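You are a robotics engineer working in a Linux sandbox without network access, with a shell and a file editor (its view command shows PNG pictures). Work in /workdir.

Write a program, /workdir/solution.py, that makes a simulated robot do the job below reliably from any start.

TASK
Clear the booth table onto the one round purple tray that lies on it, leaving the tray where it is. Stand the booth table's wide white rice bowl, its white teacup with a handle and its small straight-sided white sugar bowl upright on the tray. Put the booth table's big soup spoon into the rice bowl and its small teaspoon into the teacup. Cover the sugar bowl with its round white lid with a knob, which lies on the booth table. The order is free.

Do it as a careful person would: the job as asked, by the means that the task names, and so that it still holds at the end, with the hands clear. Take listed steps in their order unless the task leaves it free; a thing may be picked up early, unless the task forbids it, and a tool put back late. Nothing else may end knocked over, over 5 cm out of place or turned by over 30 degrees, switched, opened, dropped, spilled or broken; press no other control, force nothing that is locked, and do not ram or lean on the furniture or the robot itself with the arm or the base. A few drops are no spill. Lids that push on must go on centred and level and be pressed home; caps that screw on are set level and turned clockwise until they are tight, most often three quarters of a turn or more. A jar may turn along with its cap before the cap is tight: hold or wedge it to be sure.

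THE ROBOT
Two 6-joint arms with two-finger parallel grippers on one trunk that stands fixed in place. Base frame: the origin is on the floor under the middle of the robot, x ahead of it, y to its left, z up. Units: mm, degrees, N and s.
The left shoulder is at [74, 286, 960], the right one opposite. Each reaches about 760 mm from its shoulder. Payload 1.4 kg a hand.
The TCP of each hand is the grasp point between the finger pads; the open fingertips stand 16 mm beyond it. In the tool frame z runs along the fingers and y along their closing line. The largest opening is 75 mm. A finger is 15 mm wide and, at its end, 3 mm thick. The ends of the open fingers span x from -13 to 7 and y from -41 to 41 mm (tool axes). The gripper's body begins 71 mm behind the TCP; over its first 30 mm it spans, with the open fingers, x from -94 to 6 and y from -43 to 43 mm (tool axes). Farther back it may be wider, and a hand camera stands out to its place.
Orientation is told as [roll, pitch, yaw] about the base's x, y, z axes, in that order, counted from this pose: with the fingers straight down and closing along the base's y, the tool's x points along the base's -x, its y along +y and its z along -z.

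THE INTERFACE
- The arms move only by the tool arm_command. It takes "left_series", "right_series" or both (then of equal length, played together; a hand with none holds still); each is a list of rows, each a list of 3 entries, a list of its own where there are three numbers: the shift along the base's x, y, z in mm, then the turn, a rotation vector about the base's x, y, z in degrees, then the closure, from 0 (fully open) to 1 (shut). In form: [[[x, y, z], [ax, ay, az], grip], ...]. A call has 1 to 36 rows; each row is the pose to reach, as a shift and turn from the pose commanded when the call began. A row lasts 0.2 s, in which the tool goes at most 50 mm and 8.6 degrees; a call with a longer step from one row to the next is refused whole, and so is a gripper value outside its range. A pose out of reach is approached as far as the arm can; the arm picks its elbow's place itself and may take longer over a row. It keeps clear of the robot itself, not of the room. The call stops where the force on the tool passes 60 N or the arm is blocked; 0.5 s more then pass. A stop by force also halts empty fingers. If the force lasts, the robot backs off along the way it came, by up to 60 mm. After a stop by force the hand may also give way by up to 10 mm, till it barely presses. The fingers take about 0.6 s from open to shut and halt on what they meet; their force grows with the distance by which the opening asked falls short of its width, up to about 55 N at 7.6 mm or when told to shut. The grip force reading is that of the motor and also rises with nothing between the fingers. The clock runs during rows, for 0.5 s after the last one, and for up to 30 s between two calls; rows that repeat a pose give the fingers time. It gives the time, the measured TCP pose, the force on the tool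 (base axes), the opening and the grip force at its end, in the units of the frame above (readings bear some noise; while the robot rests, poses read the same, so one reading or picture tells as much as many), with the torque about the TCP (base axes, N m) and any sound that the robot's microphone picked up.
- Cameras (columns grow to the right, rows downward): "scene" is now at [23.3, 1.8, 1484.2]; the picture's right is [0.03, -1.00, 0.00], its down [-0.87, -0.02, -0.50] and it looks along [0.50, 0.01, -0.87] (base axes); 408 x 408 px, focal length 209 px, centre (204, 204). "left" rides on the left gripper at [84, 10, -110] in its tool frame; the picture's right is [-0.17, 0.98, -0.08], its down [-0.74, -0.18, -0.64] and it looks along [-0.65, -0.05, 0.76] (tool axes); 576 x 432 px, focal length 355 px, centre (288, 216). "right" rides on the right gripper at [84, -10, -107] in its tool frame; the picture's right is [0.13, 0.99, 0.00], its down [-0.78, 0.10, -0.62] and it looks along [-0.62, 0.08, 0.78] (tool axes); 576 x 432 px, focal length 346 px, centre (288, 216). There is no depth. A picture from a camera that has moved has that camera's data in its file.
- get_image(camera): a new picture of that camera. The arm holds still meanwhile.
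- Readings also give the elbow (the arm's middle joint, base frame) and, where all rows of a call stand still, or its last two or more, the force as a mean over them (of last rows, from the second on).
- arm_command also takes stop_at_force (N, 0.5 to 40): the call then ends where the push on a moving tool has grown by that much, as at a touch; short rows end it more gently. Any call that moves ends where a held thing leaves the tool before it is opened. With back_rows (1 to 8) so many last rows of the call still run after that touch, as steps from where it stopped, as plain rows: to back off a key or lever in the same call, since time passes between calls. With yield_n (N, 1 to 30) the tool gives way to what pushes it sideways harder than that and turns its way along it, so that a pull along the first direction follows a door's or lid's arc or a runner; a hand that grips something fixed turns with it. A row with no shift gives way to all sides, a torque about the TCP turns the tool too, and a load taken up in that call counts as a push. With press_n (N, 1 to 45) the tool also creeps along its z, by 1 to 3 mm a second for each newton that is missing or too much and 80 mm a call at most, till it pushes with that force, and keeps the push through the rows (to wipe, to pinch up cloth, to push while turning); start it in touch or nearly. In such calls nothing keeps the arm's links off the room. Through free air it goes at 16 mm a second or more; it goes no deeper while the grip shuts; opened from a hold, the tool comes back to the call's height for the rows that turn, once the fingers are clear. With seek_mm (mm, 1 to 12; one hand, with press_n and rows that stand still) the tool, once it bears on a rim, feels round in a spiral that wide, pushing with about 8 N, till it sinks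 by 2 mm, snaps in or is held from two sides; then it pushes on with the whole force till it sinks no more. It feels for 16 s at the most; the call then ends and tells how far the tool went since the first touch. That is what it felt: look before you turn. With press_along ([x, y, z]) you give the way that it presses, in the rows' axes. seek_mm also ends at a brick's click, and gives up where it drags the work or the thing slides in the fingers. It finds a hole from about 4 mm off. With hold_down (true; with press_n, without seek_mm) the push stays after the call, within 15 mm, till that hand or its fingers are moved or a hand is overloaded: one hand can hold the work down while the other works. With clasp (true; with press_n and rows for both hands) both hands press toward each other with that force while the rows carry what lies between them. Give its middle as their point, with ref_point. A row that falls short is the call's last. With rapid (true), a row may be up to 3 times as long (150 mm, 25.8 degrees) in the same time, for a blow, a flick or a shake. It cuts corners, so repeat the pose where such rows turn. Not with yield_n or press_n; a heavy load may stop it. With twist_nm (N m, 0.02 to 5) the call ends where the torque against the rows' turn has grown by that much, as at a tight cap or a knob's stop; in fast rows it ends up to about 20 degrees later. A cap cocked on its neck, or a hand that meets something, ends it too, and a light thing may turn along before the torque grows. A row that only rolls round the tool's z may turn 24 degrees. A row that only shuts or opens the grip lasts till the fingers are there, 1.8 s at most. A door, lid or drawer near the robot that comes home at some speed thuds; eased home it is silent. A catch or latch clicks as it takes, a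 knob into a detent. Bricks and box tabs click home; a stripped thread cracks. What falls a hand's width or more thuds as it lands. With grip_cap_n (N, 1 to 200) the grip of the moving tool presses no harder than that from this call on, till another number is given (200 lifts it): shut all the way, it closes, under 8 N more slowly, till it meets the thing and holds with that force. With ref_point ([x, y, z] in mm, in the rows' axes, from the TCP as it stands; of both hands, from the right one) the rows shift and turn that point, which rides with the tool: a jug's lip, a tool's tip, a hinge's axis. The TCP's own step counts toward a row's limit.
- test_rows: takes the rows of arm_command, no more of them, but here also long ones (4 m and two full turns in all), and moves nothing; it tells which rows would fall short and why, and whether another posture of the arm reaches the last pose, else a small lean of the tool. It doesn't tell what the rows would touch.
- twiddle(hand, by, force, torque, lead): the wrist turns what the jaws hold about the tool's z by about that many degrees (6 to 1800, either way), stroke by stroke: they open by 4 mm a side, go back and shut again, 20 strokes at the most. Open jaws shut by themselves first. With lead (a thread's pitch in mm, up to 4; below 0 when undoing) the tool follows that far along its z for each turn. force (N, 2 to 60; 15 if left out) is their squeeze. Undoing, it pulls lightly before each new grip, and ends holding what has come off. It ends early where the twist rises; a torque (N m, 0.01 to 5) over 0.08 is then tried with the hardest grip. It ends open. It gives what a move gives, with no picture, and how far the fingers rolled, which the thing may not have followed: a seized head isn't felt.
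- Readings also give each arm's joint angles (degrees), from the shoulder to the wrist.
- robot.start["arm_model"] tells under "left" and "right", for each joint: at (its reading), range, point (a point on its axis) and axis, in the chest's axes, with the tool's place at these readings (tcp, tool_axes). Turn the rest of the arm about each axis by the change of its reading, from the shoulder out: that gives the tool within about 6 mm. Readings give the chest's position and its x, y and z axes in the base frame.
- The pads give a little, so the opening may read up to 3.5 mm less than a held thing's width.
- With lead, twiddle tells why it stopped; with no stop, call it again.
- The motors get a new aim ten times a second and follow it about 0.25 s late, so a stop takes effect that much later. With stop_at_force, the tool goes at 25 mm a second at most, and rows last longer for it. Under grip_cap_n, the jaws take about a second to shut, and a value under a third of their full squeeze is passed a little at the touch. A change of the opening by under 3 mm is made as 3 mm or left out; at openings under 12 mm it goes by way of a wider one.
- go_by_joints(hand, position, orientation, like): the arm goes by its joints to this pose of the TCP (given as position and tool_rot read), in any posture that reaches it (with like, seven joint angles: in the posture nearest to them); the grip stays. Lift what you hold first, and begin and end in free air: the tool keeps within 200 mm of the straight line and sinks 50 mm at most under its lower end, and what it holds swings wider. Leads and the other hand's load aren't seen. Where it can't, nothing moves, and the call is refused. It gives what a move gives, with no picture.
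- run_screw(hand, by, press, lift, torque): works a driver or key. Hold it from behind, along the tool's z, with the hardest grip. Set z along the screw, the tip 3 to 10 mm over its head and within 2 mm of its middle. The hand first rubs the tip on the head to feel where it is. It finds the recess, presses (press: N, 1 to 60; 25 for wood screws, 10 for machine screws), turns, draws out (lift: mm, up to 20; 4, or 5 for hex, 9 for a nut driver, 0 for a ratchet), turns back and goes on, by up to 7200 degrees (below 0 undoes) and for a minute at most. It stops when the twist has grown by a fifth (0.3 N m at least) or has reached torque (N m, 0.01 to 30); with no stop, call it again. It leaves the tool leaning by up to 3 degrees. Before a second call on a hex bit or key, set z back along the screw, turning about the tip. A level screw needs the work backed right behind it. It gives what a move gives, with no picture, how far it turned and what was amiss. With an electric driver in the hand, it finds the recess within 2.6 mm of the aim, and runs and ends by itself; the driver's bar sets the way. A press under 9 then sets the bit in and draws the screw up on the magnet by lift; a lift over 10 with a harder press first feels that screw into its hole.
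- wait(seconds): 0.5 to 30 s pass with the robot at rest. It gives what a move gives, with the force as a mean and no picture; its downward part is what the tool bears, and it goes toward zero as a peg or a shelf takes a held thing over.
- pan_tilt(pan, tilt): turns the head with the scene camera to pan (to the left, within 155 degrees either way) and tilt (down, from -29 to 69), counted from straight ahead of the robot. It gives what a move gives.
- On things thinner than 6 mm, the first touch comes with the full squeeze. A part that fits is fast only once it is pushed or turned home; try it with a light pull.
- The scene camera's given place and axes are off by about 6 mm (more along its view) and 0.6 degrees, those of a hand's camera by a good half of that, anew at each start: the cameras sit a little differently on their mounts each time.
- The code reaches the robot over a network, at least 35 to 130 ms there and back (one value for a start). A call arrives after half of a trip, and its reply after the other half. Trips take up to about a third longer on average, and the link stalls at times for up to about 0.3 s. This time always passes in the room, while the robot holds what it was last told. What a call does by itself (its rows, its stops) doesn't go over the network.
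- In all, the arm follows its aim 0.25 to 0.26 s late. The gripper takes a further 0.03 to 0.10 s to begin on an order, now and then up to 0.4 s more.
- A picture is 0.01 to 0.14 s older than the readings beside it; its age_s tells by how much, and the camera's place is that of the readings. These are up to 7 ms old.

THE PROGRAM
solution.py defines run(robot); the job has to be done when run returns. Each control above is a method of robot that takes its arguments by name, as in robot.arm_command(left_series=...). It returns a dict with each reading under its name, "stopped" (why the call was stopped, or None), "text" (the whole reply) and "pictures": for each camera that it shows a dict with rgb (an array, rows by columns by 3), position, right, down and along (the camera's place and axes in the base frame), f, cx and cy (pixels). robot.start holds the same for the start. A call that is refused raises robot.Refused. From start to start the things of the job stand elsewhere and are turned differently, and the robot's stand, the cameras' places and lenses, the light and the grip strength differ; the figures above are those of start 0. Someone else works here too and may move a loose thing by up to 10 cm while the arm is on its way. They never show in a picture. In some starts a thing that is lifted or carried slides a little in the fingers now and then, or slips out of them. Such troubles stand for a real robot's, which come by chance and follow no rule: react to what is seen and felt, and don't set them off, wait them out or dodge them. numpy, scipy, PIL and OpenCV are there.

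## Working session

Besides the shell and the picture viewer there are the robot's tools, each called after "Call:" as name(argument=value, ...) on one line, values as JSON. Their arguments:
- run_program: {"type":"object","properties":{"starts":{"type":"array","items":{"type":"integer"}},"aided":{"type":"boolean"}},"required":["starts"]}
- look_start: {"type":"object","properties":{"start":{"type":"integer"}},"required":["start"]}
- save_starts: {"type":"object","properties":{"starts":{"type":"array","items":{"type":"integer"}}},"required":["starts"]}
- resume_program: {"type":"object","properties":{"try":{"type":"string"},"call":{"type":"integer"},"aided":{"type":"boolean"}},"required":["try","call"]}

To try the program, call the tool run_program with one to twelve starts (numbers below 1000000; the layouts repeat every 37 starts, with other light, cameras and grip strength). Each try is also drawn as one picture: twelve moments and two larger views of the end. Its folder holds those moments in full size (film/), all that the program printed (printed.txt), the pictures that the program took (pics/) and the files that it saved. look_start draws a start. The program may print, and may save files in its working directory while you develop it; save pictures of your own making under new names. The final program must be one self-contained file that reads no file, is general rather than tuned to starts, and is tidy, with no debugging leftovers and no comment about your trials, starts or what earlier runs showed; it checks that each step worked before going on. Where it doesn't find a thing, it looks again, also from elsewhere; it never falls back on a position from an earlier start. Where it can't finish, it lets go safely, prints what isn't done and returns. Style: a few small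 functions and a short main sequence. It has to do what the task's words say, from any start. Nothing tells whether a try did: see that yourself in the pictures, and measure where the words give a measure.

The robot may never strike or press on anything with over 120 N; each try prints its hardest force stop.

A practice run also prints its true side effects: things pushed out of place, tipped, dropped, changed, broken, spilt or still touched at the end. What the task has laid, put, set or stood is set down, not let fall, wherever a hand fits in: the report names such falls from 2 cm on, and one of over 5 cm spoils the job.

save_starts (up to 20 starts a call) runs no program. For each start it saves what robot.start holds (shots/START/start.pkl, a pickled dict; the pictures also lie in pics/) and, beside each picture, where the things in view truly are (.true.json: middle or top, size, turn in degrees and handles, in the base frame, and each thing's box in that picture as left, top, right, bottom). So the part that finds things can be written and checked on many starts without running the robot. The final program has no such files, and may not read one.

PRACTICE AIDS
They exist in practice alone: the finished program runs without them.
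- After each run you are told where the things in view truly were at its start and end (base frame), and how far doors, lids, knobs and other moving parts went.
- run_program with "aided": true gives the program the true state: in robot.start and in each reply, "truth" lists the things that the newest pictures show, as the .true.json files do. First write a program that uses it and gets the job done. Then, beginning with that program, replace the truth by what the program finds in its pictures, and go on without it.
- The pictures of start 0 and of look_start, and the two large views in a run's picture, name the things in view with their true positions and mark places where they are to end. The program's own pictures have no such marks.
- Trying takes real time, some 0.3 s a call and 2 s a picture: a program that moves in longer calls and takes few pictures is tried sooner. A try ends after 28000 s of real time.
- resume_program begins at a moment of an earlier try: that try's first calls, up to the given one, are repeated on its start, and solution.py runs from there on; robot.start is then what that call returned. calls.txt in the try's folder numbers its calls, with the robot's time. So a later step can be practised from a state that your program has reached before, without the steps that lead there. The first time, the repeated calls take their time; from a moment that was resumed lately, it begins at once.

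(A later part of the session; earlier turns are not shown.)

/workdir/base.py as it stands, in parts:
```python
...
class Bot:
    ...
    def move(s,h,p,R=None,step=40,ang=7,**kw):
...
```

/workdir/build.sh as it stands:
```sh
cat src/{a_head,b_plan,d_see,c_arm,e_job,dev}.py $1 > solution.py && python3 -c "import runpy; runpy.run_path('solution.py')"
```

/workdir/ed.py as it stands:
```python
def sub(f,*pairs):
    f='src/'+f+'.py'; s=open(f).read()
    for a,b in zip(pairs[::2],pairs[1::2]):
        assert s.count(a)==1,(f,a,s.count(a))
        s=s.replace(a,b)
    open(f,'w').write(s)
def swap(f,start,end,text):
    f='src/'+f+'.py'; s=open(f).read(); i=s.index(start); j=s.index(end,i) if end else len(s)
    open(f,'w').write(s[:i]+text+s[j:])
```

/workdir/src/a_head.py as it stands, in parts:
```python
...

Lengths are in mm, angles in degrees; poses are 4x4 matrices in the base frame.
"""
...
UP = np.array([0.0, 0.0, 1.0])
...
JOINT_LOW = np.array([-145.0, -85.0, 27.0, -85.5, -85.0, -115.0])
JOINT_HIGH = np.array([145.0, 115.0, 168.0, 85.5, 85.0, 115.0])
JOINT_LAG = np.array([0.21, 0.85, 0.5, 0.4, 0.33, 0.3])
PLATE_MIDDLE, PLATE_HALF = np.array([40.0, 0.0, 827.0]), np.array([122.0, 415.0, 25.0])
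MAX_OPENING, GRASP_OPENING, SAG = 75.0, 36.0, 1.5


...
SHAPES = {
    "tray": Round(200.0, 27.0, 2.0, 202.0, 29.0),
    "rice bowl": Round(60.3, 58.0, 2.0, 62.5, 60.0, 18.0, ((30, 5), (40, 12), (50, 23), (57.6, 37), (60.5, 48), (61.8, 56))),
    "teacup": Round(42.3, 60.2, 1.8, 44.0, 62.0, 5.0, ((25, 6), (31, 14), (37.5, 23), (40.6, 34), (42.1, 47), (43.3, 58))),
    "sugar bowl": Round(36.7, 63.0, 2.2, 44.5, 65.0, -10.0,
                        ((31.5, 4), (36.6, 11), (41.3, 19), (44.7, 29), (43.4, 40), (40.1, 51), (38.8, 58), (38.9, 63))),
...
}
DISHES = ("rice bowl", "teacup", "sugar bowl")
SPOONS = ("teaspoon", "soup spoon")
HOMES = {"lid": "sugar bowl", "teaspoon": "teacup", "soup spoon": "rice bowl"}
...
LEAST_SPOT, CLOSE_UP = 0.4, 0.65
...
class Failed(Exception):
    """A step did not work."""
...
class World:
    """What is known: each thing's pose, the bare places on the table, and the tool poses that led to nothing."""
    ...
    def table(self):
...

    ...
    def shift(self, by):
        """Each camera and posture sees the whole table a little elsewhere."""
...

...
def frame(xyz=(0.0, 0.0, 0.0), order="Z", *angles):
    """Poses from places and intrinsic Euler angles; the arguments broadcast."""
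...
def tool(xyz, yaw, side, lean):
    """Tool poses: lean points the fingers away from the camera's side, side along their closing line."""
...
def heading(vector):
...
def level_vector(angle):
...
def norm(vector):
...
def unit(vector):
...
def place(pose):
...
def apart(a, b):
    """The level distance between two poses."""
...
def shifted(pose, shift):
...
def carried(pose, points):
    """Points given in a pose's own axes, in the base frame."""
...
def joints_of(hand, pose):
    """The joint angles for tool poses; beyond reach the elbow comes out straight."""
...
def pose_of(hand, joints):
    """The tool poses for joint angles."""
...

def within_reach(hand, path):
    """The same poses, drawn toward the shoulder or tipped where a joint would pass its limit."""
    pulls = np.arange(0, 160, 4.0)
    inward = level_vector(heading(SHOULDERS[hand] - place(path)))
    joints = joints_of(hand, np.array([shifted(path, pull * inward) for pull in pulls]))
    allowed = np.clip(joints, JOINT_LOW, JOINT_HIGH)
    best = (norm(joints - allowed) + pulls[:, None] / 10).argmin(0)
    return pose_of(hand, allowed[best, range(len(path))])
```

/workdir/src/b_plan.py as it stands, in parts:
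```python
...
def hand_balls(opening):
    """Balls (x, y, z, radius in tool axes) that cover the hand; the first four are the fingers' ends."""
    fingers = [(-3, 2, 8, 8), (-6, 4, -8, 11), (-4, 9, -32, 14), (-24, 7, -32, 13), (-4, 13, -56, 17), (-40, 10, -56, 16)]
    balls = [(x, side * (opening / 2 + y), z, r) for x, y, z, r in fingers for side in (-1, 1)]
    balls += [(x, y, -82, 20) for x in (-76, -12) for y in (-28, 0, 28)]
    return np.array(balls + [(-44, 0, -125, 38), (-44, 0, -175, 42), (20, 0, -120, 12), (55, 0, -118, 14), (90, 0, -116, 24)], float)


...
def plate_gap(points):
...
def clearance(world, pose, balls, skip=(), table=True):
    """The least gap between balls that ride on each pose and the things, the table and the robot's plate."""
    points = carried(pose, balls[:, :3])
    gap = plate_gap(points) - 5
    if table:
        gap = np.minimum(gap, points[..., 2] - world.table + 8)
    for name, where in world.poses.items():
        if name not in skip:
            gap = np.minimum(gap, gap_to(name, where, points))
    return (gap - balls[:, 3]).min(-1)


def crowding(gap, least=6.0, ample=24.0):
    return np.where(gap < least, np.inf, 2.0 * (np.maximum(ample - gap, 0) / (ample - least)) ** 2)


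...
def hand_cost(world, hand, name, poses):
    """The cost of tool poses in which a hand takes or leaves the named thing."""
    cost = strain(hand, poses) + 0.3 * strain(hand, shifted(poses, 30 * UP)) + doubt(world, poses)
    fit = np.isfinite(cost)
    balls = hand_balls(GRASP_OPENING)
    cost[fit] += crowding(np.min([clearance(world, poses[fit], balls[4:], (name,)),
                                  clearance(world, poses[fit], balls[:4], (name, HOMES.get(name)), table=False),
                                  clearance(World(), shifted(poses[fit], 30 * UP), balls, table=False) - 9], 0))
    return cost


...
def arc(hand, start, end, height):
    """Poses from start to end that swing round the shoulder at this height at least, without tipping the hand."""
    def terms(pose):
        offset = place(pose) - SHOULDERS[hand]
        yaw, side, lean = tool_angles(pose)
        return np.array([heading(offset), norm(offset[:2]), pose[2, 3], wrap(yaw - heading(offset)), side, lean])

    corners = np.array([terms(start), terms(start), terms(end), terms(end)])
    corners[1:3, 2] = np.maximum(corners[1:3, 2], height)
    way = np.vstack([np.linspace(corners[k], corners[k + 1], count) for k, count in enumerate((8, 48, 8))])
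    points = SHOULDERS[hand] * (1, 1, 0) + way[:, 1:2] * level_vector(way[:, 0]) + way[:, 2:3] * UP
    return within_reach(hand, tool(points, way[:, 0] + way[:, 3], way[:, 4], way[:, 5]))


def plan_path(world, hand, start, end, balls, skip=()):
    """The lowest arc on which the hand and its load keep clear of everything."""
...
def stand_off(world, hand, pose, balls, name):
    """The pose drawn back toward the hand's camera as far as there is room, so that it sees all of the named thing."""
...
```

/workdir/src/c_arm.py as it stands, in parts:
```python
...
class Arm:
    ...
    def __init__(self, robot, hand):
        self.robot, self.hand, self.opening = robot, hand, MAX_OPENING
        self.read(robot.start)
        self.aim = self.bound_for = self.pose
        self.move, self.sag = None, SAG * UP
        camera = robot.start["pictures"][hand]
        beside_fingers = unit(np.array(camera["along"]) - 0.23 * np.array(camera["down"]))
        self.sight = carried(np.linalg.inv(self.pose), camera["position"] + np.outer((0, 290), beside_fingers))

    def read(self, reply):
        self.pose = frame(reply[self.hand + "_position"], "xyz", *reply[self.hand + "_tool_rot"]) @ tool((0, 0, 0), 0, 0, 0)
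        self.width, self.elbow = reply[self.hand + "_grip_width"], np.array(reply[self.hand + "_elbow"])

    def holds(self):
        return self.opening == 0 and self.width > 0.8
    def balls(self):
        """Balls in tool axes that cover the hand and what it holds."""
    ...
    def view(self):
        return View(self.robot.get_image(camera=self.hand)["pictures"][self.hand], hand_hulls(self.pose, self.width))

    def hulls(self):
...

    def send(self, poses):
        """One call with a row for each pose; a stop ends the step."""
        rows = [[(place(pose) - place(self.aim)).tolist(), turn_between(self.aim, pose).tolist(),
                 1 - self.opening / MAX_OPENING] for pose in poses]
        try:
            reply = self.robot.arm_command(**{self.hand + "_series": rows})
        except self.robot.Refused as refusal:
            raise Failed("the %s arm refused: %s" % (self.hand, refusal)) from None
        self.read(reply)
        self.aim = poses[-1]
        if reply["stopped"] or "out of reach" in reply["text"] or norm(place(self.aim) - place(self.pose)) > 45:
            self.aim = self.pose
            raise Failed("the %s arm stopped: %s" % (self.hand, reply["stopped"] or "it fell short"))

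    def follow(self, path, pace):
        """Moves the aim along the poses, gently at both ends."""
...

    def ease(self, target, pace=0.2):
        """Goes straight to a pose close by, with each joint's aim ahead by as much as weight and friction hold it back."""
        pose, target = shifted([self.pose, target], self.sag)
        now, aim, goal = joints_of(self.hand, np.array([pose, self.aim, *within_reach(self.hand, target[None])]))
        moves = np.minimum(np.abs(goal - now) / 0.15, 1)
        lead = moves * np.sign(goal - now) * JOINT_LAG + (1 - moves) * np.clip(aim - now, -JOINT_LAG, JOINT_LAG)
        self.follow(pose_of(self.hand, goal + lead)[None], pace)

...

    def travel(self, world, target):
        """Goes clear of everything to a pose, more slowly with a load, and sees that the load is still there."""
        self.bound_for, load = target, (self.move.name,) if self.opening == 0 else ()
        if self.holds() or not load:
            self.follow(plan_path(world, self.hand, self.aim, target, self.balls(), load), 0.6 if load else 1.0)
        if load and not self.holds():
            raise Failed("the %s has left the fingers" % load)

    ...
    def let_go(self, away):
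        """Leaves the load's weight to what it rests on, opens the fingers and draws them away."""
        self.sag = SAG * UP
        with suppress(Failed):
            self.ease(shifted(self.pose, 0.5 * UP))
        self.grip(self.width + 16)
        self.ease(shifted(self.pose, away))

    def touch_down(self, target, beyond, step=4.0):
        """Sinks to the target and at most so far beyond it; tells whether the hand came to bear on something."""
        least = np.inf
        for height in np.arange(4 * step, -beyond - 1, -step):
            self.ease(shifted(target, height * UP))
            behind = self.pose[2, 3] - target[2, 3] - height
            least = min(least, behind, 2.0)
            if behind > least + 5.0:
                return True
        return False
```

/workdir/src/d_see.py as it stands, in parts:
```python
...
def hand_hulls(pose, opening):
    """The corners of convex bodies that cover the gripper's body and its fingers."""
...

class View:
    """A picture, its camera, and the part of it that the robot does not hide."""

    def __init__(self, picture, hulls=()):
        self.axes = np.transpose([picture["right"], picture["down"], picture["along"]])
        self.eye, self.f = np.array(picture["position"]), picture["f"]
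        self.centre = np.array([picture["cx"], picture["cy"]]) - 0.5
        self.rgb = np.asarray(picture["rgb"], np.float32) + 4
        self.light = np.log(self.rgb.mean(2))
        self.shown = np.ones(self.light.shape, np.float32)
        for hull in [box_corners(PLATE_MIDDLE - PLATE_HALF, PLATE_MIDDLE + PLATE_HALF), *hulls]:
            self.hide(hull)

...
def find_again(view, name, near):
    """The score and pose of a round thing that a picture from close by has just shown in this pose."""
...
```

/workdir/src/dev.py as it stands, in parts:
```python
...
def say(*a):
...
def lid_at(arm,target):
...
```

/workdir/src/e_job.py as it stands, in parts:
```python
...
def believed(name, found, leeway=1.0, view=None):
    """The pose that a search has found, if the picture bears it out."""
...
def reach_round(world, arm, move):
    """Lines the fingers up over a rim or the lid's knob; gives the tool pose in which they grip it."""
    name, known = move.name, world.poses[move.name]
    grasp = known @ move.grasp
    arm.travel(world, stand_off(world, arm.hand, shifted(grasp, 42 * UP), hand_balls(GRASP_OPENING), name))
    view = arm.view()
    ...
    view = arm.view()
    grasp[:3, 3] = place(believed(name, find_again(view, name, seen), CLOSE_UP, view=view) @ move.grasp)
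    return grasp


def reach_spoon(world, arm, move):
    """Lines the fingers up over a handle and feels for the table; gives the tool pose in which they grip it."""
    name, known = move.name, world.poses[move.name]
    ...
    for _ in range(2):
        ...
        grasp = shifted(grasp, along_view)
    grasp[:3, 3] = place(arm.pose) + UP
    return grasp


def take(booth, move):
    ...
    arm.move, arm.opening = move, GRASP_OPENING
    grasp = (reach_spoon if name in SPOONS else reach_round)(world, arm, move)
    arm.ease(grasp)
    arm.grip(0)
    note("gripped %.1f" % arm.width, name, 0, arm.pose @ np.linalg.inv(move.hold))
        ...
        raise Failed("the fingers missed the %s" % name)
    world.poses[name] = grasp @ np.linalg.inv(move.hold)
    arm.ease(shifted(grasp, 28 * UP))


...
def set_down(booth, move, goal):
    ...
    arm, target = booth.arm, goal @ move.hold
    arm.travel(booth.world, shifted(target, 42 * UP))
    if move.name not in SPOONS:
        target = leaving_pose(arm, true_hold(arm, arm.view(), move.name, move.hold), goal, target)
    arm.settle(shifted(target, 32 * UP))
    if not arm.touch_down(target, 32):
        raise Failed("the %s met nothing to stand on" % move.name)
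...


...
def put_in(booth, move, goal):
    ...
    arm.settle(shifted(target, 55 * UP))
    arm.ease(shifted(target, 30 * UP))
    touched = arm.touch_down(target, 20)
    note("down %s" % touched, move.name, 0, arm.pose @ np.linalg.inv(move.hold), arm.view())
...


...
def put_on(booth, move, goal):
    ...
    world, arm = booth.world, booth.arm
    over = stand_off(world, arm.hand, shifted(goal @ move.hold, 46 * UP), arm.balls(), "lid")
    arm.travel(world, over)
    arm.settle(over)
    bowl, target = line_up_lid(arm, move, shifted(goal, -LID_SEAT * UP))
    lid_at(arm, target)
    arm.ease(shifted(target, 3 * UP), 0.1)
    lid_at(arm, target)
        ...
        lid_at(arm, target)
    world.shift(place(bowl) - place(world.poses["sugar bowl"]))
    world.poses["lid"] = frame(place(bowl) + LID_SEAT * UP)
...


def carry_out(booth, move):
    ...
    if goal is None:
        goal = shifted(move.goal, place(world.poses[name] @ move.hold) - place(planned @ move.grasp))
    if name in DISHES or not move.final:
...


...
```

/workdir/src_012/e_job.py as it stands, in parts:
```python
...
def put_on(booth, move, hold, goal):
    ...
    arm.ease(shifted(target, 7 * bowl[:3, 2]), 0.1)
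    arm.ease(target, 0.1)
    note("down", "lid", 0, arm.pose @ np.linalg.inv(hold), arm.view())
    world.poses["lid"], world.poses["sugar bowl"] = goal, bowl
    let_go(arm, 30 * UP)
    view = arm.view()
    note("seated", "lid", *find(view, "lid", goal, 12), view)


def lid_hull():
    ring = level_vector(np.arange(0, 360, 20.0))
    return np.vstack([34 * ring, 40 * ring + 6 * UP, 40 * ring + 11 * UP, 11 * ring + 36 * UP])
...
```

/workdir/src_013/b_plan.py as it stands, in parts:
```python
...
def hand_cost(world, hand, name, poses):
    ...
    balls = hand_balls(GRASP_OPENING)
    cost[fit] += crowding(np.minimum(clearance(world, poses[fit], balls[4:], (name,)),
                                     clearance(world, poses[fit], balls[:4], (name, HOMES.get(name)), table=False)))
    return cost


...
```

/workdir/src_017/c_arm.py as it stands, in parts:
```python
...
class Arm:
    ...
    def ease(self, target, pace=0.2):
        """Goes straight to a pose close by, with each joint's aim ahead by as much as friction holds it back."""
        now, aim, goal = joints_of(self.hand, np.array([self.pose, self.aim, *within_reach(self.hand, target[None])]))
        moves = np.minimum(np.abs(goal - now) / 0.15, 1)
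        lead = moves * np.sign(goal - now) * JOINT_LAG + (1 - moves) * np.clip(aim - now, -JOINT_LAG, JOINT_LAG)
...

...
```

View /workdir/v/a.png

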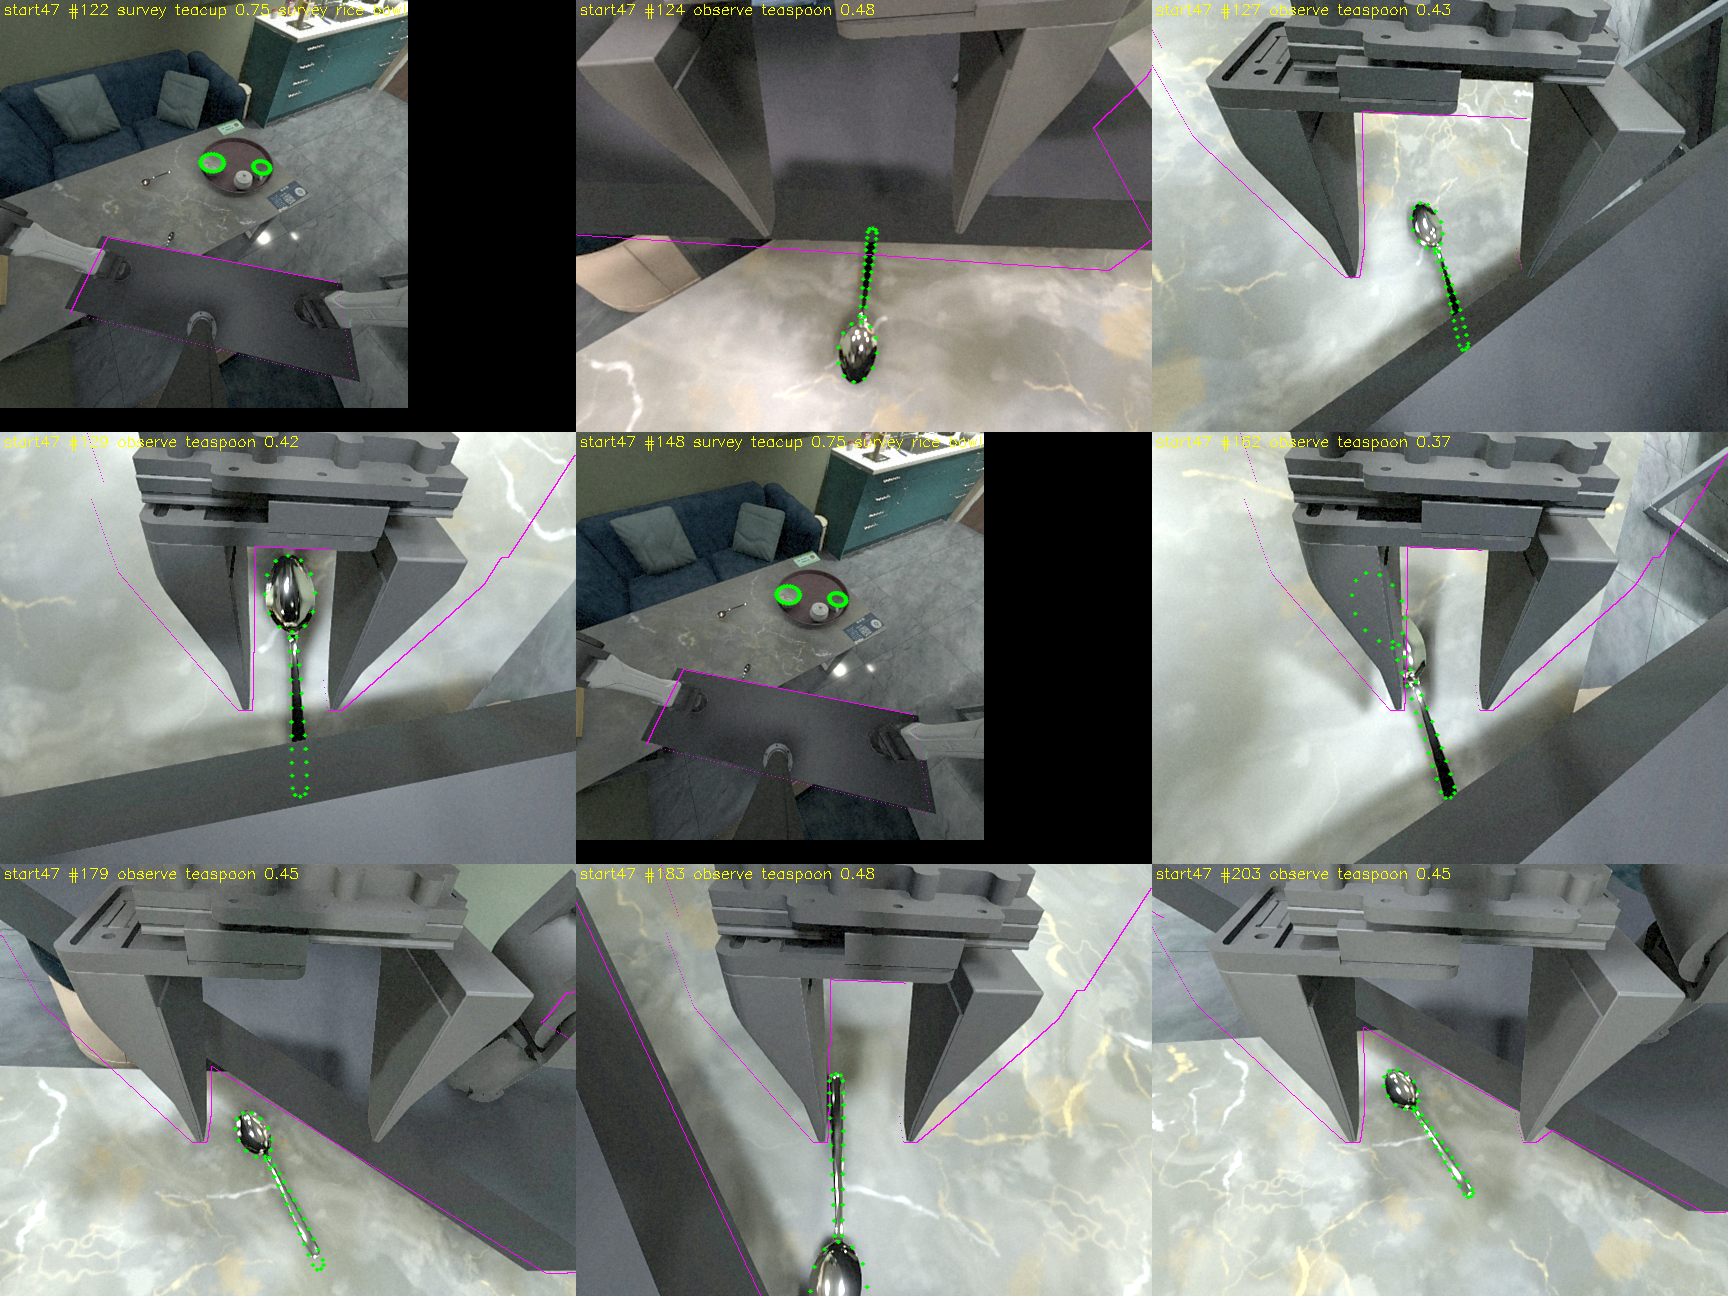

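```bash
cd /workdir && cat > e19.py <<'E'
from ed import *
sub('a_head','np.array([122.0, 415.0, 25.0])','np.array([122.0, 435.0, 25.0])',
'''JOINT_LAG = np.array([0.21, 0.85, 0.5, 0.4, 0.33, 0.3])
''','''JOINT_LAG = np.array([0.21, 0.8, 0.39, 0.34, 0.35, 0.22])
JOINT_STIFFNESS = np.array([24.4, 24.4, 24.4, 3.05, 3.05, 3.05])
''','''MAX_OPENING, GRASP_OPENING, SAG = 75.0, 36.0, 1.5
''','''MAX_OPENING, GRASP_OPENING, PLATE_MARGIN, HAND_WEIGHT = 75.0, 36.0, 16.0, 0.23
''','62.5, 60.0, 18.0,','62.5, 60.0, 11.0,','44.0, 62.0, 5.0,','44.0, 62.0, 7.0,','44.5, 65.0, -10.0,','44.5, 65.0, -8.0,',
'''DISHES = (''','''WEIGHTS = {"rice bowl": 2.85, "teacup": 1.55, "sugar bowl": 1.9, "lid": 0.5, "teaspoon": 0.1, "soup spoon": 0.2}
DISHES = (''',
'''def within_reach(hand, path):
    """The same poses, drawn toward the shoulder or tipped where a joint would pass its limit."""''',
'''def within_reach(hand, path, margin=0.0):
    """The same poses, drawn toward the shoulder or tipped where a joint would come within this margin of its limit."""''',
'np.clip(joints, JOINT_LOW, JOINT_HIGH)','np.clip(joints, JOINT_LOW + margin, JOINT_HIGH - margin)',
'Lengths are in mm, angles in degrees;','Lengths are in mm, angles in degrees, weights in N;')
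sub('b_plan','''(-4, 13, -56, 17), (-40, 10, -56, 16)]''','''(-4, 13, -56, 17), (-44, 13, -56, 18)]''',
'''    balls += [(x, y, -82, 20) for x in (-76, -12) for y in (-28, 0, 28)]''','''    balls += [(x, y, -82, 20) for x in (-79, -12) for y in (-31, 0, 31)]''',
'gap = plate_gap(points) - 5','gap = plate_gap(points) - PLATE_MARGIN',
'''def crowding(''','''def off_plate(pose, balls):
    """The same pose, pushed ahead till the balls that ride on it are clear of the robot's plate."""
    poses = frame(np.outer(range(0, 120, 2), (1, 0, 0))) @ pose
    return poses[np.argmax(clearance(World(), poses, balls, table=False) > 6)]


def crowding(''',
'''    cost[fit] += crowding(np.min([clearance(world, poses[fit], balls[4:], (name,)),
                                  clearance(world, poses[fit], balls[:4], (name, HOMES.get(name)), table=False),
                                  clearance(World(), shifted(poses[fit], 30 * UP), balls, table=False) - 9], 0))
''','''    cost[fit] += crowding(np.minimum(clearance(world, poses[fit], balls[4:], (name,)),
                                     clearance(world, poses[fit], balls[:4], (name, HOMES.get(name)), table=False)))
''','''    return within_reach(hand, tool(points, way[:, 0] + way[:, 3], way[:, 4], way[:, 5]))''',
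'''    from_ends = np.minimum(norm(points - points[0]), norm(points - points[-1]))
    margin = np.outer(np.minimum(from_ends / 60, 1), (0, 0, 11, 3, 3, 0))
    return within_reach(hand, tool(points, way[:, 0] + way[:, 3], way[:, 4], way[:, 5]), margin)''')
sub('c_arm','''        self.move, self.sag = None, SAG * UP
        camera = robot.start["pictures"][hand]
        beside_fingers = unit(np.array(camera["along"]) - 0.23 * np.array(camera["down"]))
        self.sight = carried(np.linalg.inv(self.pose), camera["position"] + np.outer((0, 290), beside_fingers))
''','''        self.move, self.weight = None, 0.0
        self.mount = np.linalg.inv(self.pose) @ camera_pose(robot.start["pictures"][hand])
        self.sight = carried(self.mount, np.array([(0, 0, 0), (0, -65, 283)]))
''','''np.array(reply[self.hand + "_elbow"])
''','''np.array(reply[self.hand + "_elbow"])
        self.joints = list(reply[self.hand + "_joint angles"])
''','''        return View(self.robot.get_image(camera=self.hand)["pictures"][self.hand], hand_hulls(self.pose, self.width))
''','''        picture = self.robot.get_image(camera=self.hand)["pictures"][self.hand]
        self.pose = camera_pose(picture) @ np.linalg.inv(self.mount)
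        return View(picture, hand_hulls(self.pose, self.width))
''','''            self.aim = self.pose
            raise Failed("the %s arm stopped''','''            self.stay()
            raise Failed("the %s arm stopped''','''    def send(''','''    def stay(self):
        """Makes the pose that the arm reads its aim."""
        self.aim = self.pose
        angles = Rotation.from_matrix((self.aim @ tool((0, 0, 0), 0, 0, 0))[:3, :3]).as_euler("xyz", degrees=True)
        with suppress(self.robot.Refused):
            self.read(self.robot.go_by_joints(hand=self.hand, position=place(self.aim).tolist(),
                                              orientation=angles.tolist(), like=self.joints))
            say("   stayed", place(self.pose) - place(self.aim))

    def send(''','''            self.follow(plan_path(world, self.hand, self.aim, target, self.balls(), load), 0.6 if load else 1.0)''',
'''            path = plan_path(world, self.hand, self.aim, off_plate(target, self.balls()), self.balls(), load)
            self.follow(path, 0.6 if load else 1.0)''','''        self.sag = SAG * UP
''','''        self.weight = 0.0
''','''        with suppress(Failed):
            self.ease(shifted(self.pose, 0.5 * UP))
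''','''        with suppress(Failed):
            self.follow(self.pose[None], 0.2)
''')
swap('c_arm','    def ease(','    def travel(','''    def droop(self, joints):
        """How far the weights of the hand and of its load turn each joint back."""
        poses = pose_of(self.hand, joints + np.eye(7, 6))
        energy = HAND_WEIGHT * poses[:, 2, 3]
        if self.weight:
            middle = carried(poses @ np.linalg.inv(self.move.hold), SHAPES[self.move.name].top / 2 * UP[None])
            energy += self.weight * middle[:, 0, 2]
        return (energy[:6] - energy[6]) / JOINT_STIFFNESS

    def ease(self, target, pace=0.2):
        """Goes straight to a pose close by, with each joint's aim ahead by as much as weight and friction hold it back."""
        target = within_reach(self.hand, off_plate(target, hand_balls(self.width))[None])[0]
        now, aim, goal = joints_of(self.hand, np.array([self.pose, self.aim, target]))
        moves = np.minimum(np.abs(goal - now) / 0.15, 1)
        lead = moves * np.sign(goal - now) * JOINT_LAG + (1 - moves) * np.clip(aim - now - self.droop(now), -JOINT_LAG, JOINT_LAG)
        self.follow(off_plate(pose_of(self.hand, goal + lead + self.droop(goal)), hand_balls(self.width))[None], pace)

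    def settle(self, target):
        """Eases to a pose till the hand is right over or under it."""
        for _ in range(3):
            self.ease(target)
            if apart(self.pose, target) < 1.2:
                break

''')
swap('c_arm','    def touch_down(',None,'''    def touch_down(self, target, beyond, step=4.0):
        """Sinks to the target and at most so far beyond it; tells whether the hand came to bear on something."""
        reached = [np.inf, np.inf]
        for height in np.arange(4 * step, -beyond - 1, -step):
            self.ease(shifted(target, height * UP))
            reached.append(self.pose[2, 3] - target[2, 3])
            if reached[-3] - reached[-1] < 0.7 * step and reached[-1] - height > 5 + 2 * self.weight:
                return True
        return False
''')
sub('c_arm','''        target = within_reach(self.hand, off_plate(target, hand_balls(self.width))[None])[0]
        now, aim, goal = joints_of(self.hand, np.array([self.pose, self.aim, target]))
''','''        now, aim, goal = joints_of(self.hand, np.array([self.pose, self.aim, *within_reach(self.hand, target[None])]))
''')
sub('e_job','''    grasp[:3, 3] = place(believed(name, find_again(view, name, seen), CLOSE_UP, view=view) @ move.grasp)
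    return grasp
''','''    grasp[:3, 3] = place(believed(name, find_again(view, name, seen), CLOSE_UP, view=view) @ move.grasp)
    arm.ease(grasp)
''','''"""Lines the fingers up over a rim or the lid's knob; gives the tool pose in which they grip it."""''','''"""Lines the fingers up over a rim or the lid's knob and lowers them round it."""''',
'''"""Lines the fingers up over a handle and feels for the table; gives the tool pose in which they grip it."""''','''"""Lines the fingers up over a handle and lowers them till they meet the table."""''',
'''    grasp[:3, 3] = place(arm.pose) + UP
    return grasp
''','','''    grasp = (reach_spoon if name in SPOONS else reach_round)(world, arm, move)
    arm.ease(grasp)
''','''    (reach_spoon if name in SPOONS else reach_round)(world, arm, move)
''','''    world.poses[name] = grasp @ np.linalg.inv(move.hold)
    arm.ease(shifted(grasp, 28 * UP))
''','''    lies = arm.pose @ np.linalg.inv(move.hold)
    world.poses[name], arm.weight = frame(place(lies), "Z", heading(lies[:3, 0])), WEIGHTS[name]
    arm.ease(shifted(off_plate(shifted(arm.pose, 60 * UP), arm.balls()), -36 * UP))
''','''        goal = shifted(move.goal, place(world.poses[name] @ move.hold) - place(planned @ move.grasp))''',
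'''        goal = shifted(move.goal, place(world.poses[name]) - place(planned @ move.grasp @ np.linalg.inv(move.hold)))''')
swap('e_job','''    arm.ease(shifted(target, 3 * UP), 0.1)''','''    world.shift(place(bowl) - place(world.poses["sugar bowl"]))''','''    arm.ease(target, 0.1)
    lid_at(arm, target)
    arm.weight = 0.0
    for wide in (3.5, 7.0):
        for aside in [0 * UP, *wide * level_vector(np.arange(0, 360, 60.0)), 0 * UP]:
            arm.ease(shifted(target, aside + np.clip((arm.pose - target)[2, 3] - 5, -8, -2) * UP), 0.1)
            lid_at(arm, target)
        if (arm.pose - target)[2, 3] < 2.5:
            break
''')
sub('e_job','''    over = stand_off(world, arm.hand, shifted(goal @ move.hold, 46 * UP), arm.balls(), "lid")
    arm.travel(world, over)
    arm.settle(over)
''','''    arm.travel(world, stand_off(world, arm.hand, shifted(goal @ move.hold, 48 * UP), arm.balls(), "lid"))
''','''    arm.settle(shifted(target, 32 * UP))
''','''    arm.ease(shifted(target, 30 * UP))
''','''    arm.travel(booth.world, shifted(target, 42 * UP))''','''    arm.travel(booth.world, shifted(target, (34 + 5 * arm.weight) * UP))''')
sub('d_see','''class View:''','''def camera_pose(picture):
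    pose = frame(picture["position"])
    pose[:3, :3] = Rotation.from_matrix(np.transpose([picture["right"], picture["down"], picture["along"]])).as_matrix()
    return pose


class View:''','''        self.axes = np.transpose([picture["right"], picture["down"], picture["along"]])
        self.eye, self.f = np.array(picture["position"]), picture["f"]
''','''        self.axes, self.eye, self.f = camera_pose(picture)[:3, :3], np.array(picture["position"], float), picture["f"]
''')
E
python3 e19.py && bash build.sh && python3 t_body.py | sed -n '2,26p' | cut -c1-100; (python3 simplan.py "range(0,27,2)" > s0.txt 2>&1 &  python3 simplan.py "range(1,27,2)" > s1.txt 2>&1; wait); cat s0.txt s1.txt
```

```text
[-14.2  -1.2  13.   16.4  18.3  21.6  30.1]
[ -3. -20.   8.   8.] 19 [ 9.2 17.1 19.2]
[-3. 20.  8.  8.] 14 [11.2 17.1 19.6]
[ -6. -22.  -8.  11.] 3 [17.6 17.7 17.8]
[-6. 22. -8. 11.] 3 [ 9.8 18.8 18.8]
[ -4. -27. -32.  14.] 12 [ 4.4 13.  16.3]
[ -4.  27. -32.  14.] 10 [ 5.1 13.9 18.1]
[-24. -25. -32.  13.] 1 [20.8 20.8 20.8]
[-24.  25. -32.  13.] 3 [18.8 20.1 20.6]
[ -4. -31. -56.  17.] 32 [ 2.1 17.5 19.7]
[ -4.  31. -56.  17.] 31 [ 4.9 18.2 21.1]
[-44. -31. -56.  18.] 7 [19.3 21.7 26.3]
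[-44.  31. -56.  18.] 7 [15.9 18.  23.1]
[-79. -31. -82.  20.] 31 [ 7.1 16.4 30.1]
[-79.  31. -82.  20.] 28 [ 5.7 15.3 24. ]
[-12. -31. -82.  20.] 15 [13.  16.3 19.4]
[-12.  31. -82.  20.] 9 [ 6.4 15.6 18.5]
[ -44.    0. -175.   42.] 4 [-9.5 -9.3  1.4]
[  90.    0. -116.   24.] 28 [-14.2   3.9  18.9]
l [ 250.1 -123.7  781.3] [-122.1    0.    20.1] 30 [-79. -31. -82.  20.]
l [233.1  50.4 778.2] [-139.9    0.    30.9] 26 [-44. -31. -56.  18.]
l [261.2 149.6 791.9] [-120.1    0.     4.5] 26 [-79. -31. -82.  20.]
l [243.4 -88.7 787.8] [-102.2    0.     7.2] 25 [-44. -31. -56.  18.]
l [246.8 -34.1 759.2] [-130.7  -10.2   17.4] 24 [-79. -31. -82.  20.]
r [242.8 149.3 752.1] [118.1   0.   32.1] 24 [-79.  31. -82.  20.]
2.2737367544323206e-13 [30. 10. 20.]
0 (np.float64(1.9824547686625844), 0, []) 12.9s
2 (np.float64(2.6517908790315867), 0, []) 12.1s
4 (np.float64(3.009364723994619), 0, []) 12.6s
6 (np.float64(4.523926728620874), 1, []) 23.6s
8 (np.float64(1.4475412027282948), 0, []) 13.1s
   teaspoon   left    5.4 RELAY | r161 yaw31 side0 lean-40 el117 at-3 skew0 | r272 yaw-46 side0 lean-40 el89 | 474
10 (np.float64(5.401745718432551), 1, []) 21.2s
12 (np.float64(2.760450352531667), 0, []) 18.9s
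14 (np.float64(1.4548038522531574), 0, []) 12.0s
16 (np.float64(2.8524125481568863), 0, []) 11.7s
18 (np.float64(3.555260423081856), 1, []) 12.8s
20 (np.float64(0.10337182812664493), 0, []) 22.0s
22 (np.float64(3.914493937627289), 1, []) 20.3s
   soup spoon left    6.5 RELAY | r531 yaw51 side0 lean20 el51 at-48 skew0 | r445 yaw2 side0 lean20 el96 | 335
24 (np.float64(6.452799870577223), 1, []) 19.9s
   soup spoon right   5.6  | r615 yaw-120 side15 lean-14 el44 at-41 skew24 | r537 yaw89 side-12 lean21 el53 | 177
26 (np.float64(5.57258576571918), 0, []) 23.0s
2.2737367544323206e-13 [30. 10. 20.]
1 (np.float64(4.470627306514385), 1, []) 21.4s
3 (np.float64(3.7793118469339975), 1, []) 20.0s
5 (np.float64(3.2924025361102296), 1, []) 21.9s
7 (np.float64(4.530316641828508), 1, []) 21.0s
9 (np.float64(4.330091925968697), 0, []) 13.2s
11 (np.float64(1.44), 0, []) 12.7s
13 (np.float64(4.827657829910128), 1, []) 22.1s
15 (np.float64(2.420469789600178), 0, []) 20.6s
17 (np.float64(1.1847416729178892), 0, []) 21.2s
   soup spoon left    5.2 RELAY | r284 yaw-111 side0 lean0 el134 at-45 skew0 | r294 yaw98 side0 lean0 el129 | 492
19 (np.float64(5.186270850044059), 1, []) 19.8s
   soup spoon left    6.2 RELAY | r571 yaw45 side0 lean30 el45 at-49 skew0 | r381 yaw5 side0 lean29 el127 | 364
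21 (np.float64(6.162776644566646), 1, []) 19.7s
23 (np.float64(2.007130378323886), 0, []) 19.4s
25 (np.float64(4.0020368406817095), 1, []) 19.0s
```

```bash
cd /workdir && ls && wc -l src/*.py solution.py && cat build.sh && cat src/a_head.py
```

```text
base.py
build.sh
e1.py
e18.py
e19.py
e2.py
e3.py
e4.py
e5.py
e6.py
e7.py
ed.py
kin.py
lab.py
mont.py
pics
probe.py
q.py
runs
s0.txt
s1.txt
shots
showlog.py
simplan.py
sl.py
solution.py
src
src_012
src_013
src_017
src_old
start0
t_body.py
t_cal.py
t_cal2.py
t_ease.py
t_fric.py
t_hand.py
t_hang.py
t_held.py
t_in.py
t_lag.py
t_lid.py
t_lid2.py
t_load.py
t_load2.py
t_marks.py
t_pick.py
t_prof.py
t_round.py
t_scene.py
t_seq.py
t_spoon.py
tr.sh
truth.py
v
vis.py
   227 src/a_head.py
   277 src/b_plan.py
   131 src/c_arm.py
   288 src/d_see.py
    59 src/dev.py
   416 src/e_job.py
  1398 solution.py
  2796 total
cat src/{a_head,b_plan,d_see,c_arm,e_job,dev}.py $1 > solution.py && python3 -c "import runpy; runpy.run_path('solution.py')"
"""Clears the booth table onto its tray: three dishes, the sugar bowl's lid and two spoons.

Lengths are in mm, angles in degrees, weights in N; poses are 4x4 matrices in the base frame.
"""
import itertools
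from collections import Counter
from contextlib import suppress
from dataclasses import dataclass, field

import cv2
import numpy as np
from scipy import interpolate, ndimage, spatial
from scipy.spatial.transform import Rotation

UP = np.array([0.0, 0.0, 1.0])
SHOULDERS = {"left": np.array([60.0, 300.0, 960.0]), "right": np.array([60.0, -300.0, 960.0])}
SHOULDER_OUT, UPPER_ARM, FOREARM, WRIST, ELBOW_BEND = 20.0, 264.0, 252.2, 74.0, 13.76
WRIST_IN_TOOL = np.array([-44.0, 0.0, -166.3])
JOINT_LOW = np.array([-145.0, -85.0, 27.0, -85.5, -85.0, -115.0])
JOINT_HIGH = np.array([145.0, 115.0, 168.0, 85.5, 85.0, 115.0])
JOINT_LAG = np.array([0.21, 0.8, 0.39, 0.34, 0.35, 0.22])
JOINT_STIFFNESS = np.array([24.4, 24.4, 24.4, 3.05, 3.05, 3.05])
PLATE_MIDDLE, PLATE_HALF = np.array([40.0, 0.0, 827.0]), np.array([122.0, 435.0, 25.0])
MAX_OPENING, GRASP_OPENING, PLATE_MARGIN, HAND_WEIGHT = 75.0, 36.0, 16.0, 0.23


@dataclass(frozen=True)
class Round:
    """A round thing: the radius, height and half thickness of its rim, its widest radius, its top,
    the slant of its wall at the rim, and its profile as (radius, height) from the foot up."""
    rim: float
    height: float
    lip: float
    radius: float
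    top: float
    flare: float = 0.0
    profile: tuple = ()


@dataclass(frozen=True)
class Spoon:
    """A spoon lies along its x axis, head ahead; pitch and seat tell how it rests in its dish."""
    length: float
    top: float
    head: tuple
    handle: tuple
    grip_at: float
    pitch: float
    seat: tuple


SHAPES = {
    "tray": Round(200.0, 27.0, 2.0, 202.0, 29.0),
    "rice bowl": Round(60.3, 58.0, 2.0, 62.5, 60.0, 11.0, ((30, 5), (40, 12), (50, 23), (57.6, 37), (60.5, 48), (61.8, 56))),
    "teacup": Round(42.3, 60.2, 1.8, 44.0, 62.0, 7.0, ((25, 6), (31, 14), (37.5, 23), (40.6, 34), (42.1, 47), (43.3, 58))),
    "sugar bowl": Round(36.7, 63.0, 2.2, 44.5, 65.0, -8.0,
                        ((31.5, 4), (36.6, 11), (41.3, 19), (44.7, 29), (43.4, 40), (40.1, 51), (38.8, 58), (38.9, 63))),
    "lid": Round(36.4, 8.7, 2.0, 39.0, 36.0, 0.0, ((32.5, 1), (32.5, 5), (37.4, 7), (38.4, 8.7), (37.4, 10.5), (30.5, 13.1),
                                                   (19.7, 16), (7.9, 17.7), (5.1, 22), (8.2, 26.3), (9.8, 31))),
    "teaspoon": Spoon(140.0, 14.0, (22.0, 14.3), (4.2, 2.0), -30.0, 52.0, (2.0, 33.0)),
    "soup spoon": Spoon(177.0, 18.0, (23.5, 22.5), (5.5, 2.5), -42.0, 35.0, (5.0, 28.0)),
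}
WEIGHTS = {"rice bowl": 2.85, "teacup": 1.55, "sugar bowl": 1.9, "lid": 0.5, "teaspoon": 0.1, "soup spoon": 0.2}
DISHES = ("rice bowl", "teacup", "sugar bowl")
SPOONS = ("teaspoon", "soup spoon")
HOMES = {"lid": "sugar bowl", "teaspoon": "teacup", "soup spoon": "rice bowl"}
JOB = DISHES + tuple(HOMES)
TABLE_HEIGHT, TRAY_FLOOR, TRAY_USABLE, TRAY_FLAT = 750.0, 4.0, 126.0, 146.0
LID_SEAT, KNOB_HEIGHT = 58.0, 31.0
LEAST_SCORE = {"tray": 0.25, "lid": 0.5, **dict.fromkeys(DISHES, 0.5), **dict.fromkeys(SPOONS, 0.38)}
LEAST_SPOT, CLOSE_UP = 0.4, 0.65
ANY_HEIGHT, KNOWN_HEIGHT = (-14, -5, 4, 13, 22), (-10, -3, 4)
MAX_TRIES, MAX_STEPS = 6, 20


class Failed(Exception):
    """A step did not work."""


@dataclass
class World:
    """What is known: each thing's pose, the bare places on the table, and the tool poses that led to nothing."""
    poses: dict = field(default_factory=dict)
    bare: np.ndarray = field(default_factory=lambda: np.empty((0, 3)))
    failed: list = field(default_factory=list)

    @property
    def table(self):
        return self.poses["tray"][2, 3] if "tray" in self.poses else TABLE_HEIGHT

    def is_raised(self, name):
        """Whether a lid or spoon is known to lie on or in a dish."""
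        return name in self.poses and self.poses[name][2, 3] > self.table + 35

    def shift(self, by):
        """Each camera and posture sees the whole table a little elsewhere."""
        self.poses = {name: shifted(pose, by) for name, pose in self.poses.items()}
        self.bare = self.bare + by


# ---------------------------------------------------------------- geometry

def frame(xyz=(0.0, 0.0, 0.0), order="Z", *angles):
    """Poses from places and intrinsic Euler angles; the arguments broadcast."""
    xyz = np.asarray(xyz, float)
    *angles, _ = np.broadcast_arrays(*(angles or (0.0,)), xyz[..., 0])
    turn = Rotation.from_euler(order, np.stack(angles, -1).reshape(-1, len(order)), degrees=True)
    out = np.zeros(angles[0].shape + (4, 4))
    out[..., :3, :3] = turn.as_matrix().reshape(angles[0].shape + (3, 3))
    out[..., :3, 3], out[..., 3, 3] = xyz, 1.0
    return out


def tool(xyz, yaw, side, lean):
    """Tool poses: lean points the fingers away from the camera's side, side along their closing line."""
    return frame(xyz, "ZXY", yaw, side, 180.0 - np.asarray(lean))


def tool_angles(pose):
    yaw, side, pitch = Rotation.from_matrix(pose[:3, :3]).as_euler("ZXY", degrees=True)
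    return np.array([yaw, side, wrap(180.0 - pitch)])


def wrap(angle):
    return (angle + 180.0) % 360.0 - 180.0


def heading(vector):
    return np.degrees(np.arctan2(vector[..., 1], vector[..., 0]))


def level_vector(angle):
    angle = np.radians(angle)
    return np.stack([np.cos(angle), np.sin(angle), np.zeros_like(angle)], -1)


def norm(vector):
    return np.linalg.norm(vector, axis=-1)


def unit(vector):
    return vector / (norm(vector)[..., None] + 1e-9)


def place(pose):
    return pose[..., :3, 3]


def apart(a, b):
    """The level distance between two poses."""
    return norm(a[..., :2, 3] - b[..., :2, 3])


def shifted(pose, shift):
    out = np.array(pose)
    out[..., :3, 3] += shift
    return out


def carried(pose, points):
    """Points given in a pose's own axes, in the base frame."""
    return points @ np.swapaxes(pose[..., :3, :3], -1, -2) + pose[..., None, :3, 3]


def top_of(name, pose):
    """The middle of a rim, of the lid's knob or of a spoon."""
    return carried(pose, (8.0 if name in SPOONS else KNOB_HEIGHT if name == "lid" else SHAPES[name].height) * UP[None])[0]


def turn_between(a, b):
    return Rotation.from_matrix(b[..., :3, :3] @ np.swapaxes(a[..., :3, :3], -1, -2)).as_rotvec(degrees=True)


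def stepped(pose, shift, turn):
    out = shifted(pose, shift)
    out[:3, :3] = Rotation.from_rotvec(turn, degrees=True).as_matrix() @ pose[:3, :3]
    return out


def tilt_between(a, b):
    """The turn that brings the z axis of one pose to that of another."""
    axis = np.cross(a[:3, 2], b[:3, 2])
    return unit(axis) * np.degrees(np.arctan2(norm(axis), a[:3, 2] @ b[:3, 2]))


def combinations(*ranges):
    return [grid.ravel().astype(float) for grid in np.meshgrid(*ranges, indexing="ij")]


def grid(middle, reach, step, heights=(0,)):
    x, y, z = combinations(np.arange(-reach, reach + 1, step), np.arange(-reach, reach + 1, step), heights)
    return middle + np.column_stack([x, y, z])[np.hypot(x, y) <= reach]


def joints_of(hand, pose):
    """The joint angles for tool poses; beyond reach the elbow comes out straight."""
    x, y, z = (pose[..., :3, k] for k in range(3))
    wrist = place(pose) + pose[..., :3, :3] @ WRIST_IN_TOOL - SHOULDERS[hand]
    out = level_vector(heading(wrist))
    pitch = np.arctan2((z * out).sum(-1), z[..., 2]) % (2 * np.pi)
    swing = np.arcsin(np.clip((z * np.cross(UP, out)).sum(-1), -1, 1))
    back = np.cos(pitch)[..., None] * out - np.sin(pitch)[..., None] * UP
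    roll = np.arctan2((back * y).sum(-1), (back * x).sum(-1))
    far = norm(wrist[..., :2]) - SHOULDER_OUT - WRIST * np.sin(pitch)
    high = wrist[..., 2] - WRIST * np.cos(pitch)
    bend = np.arccos(np.clip((far ** 2 + high ** 2 - UPPER_ARM ** 2 - FOREARM ** 2) / (2 * UPPER_ARM * FOREARM), -1, 1))
    shoulder = np.arctan2(far, high) - np.arctan2(FOREARM * np.sin(bend), UPPER_ARM + FOREARM * np.cos(bend))
    elbow = bend + np.radians(ELBOW_BEND)
    return np.degrees(np.stack([np.radians(heading(wrist)), shoulder, elbow, pitch - shoulder - elbow, swing, roll], -1))


def pose_of(hand, joints):
    """The tool poses for joint angles."""
    base, shoulder, elbow, wrist, swing, roll = np.moveaxis(joints, -1, 0)
    return (frame(SHOULDERS[hand], "Z", base) @ frame((SHOULDER_OUT, 0, 0), "Y", shoulder)
            @ frame(UPPER_ARM * UP, "Y", elbow - ELBOW_BEND) @ frame(FOREARM * UP, "Y", wrist + ELBOW_BEND)
            @ frame(WRIST * UP, "XZ", -swing, -roll) @ frame(-WRIST_IN_TOOL))


def within_reach(hand, path, margin=0.0):
    """The same poses, drawn toward the shoulder or tipped where a joint would come within this margin of its limit."""
    pulls = np.arange(0, 160, 4.0)
    inward = level_vector(heading(SHOULDERS[hand] - place(path)))
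    joints = joints_of(hand, np.array([shifted(path, pull * inward) for pull in pulls]))
    allowed = np.clip(joints, JOINT_LOW + margin, JOINT_HIGH - margin)
    best = (norm(joints - allowed) + pulls[:, None] / 10).argmin(0)
    return pose_of(hand, allowed[best, range(len(path))])
```

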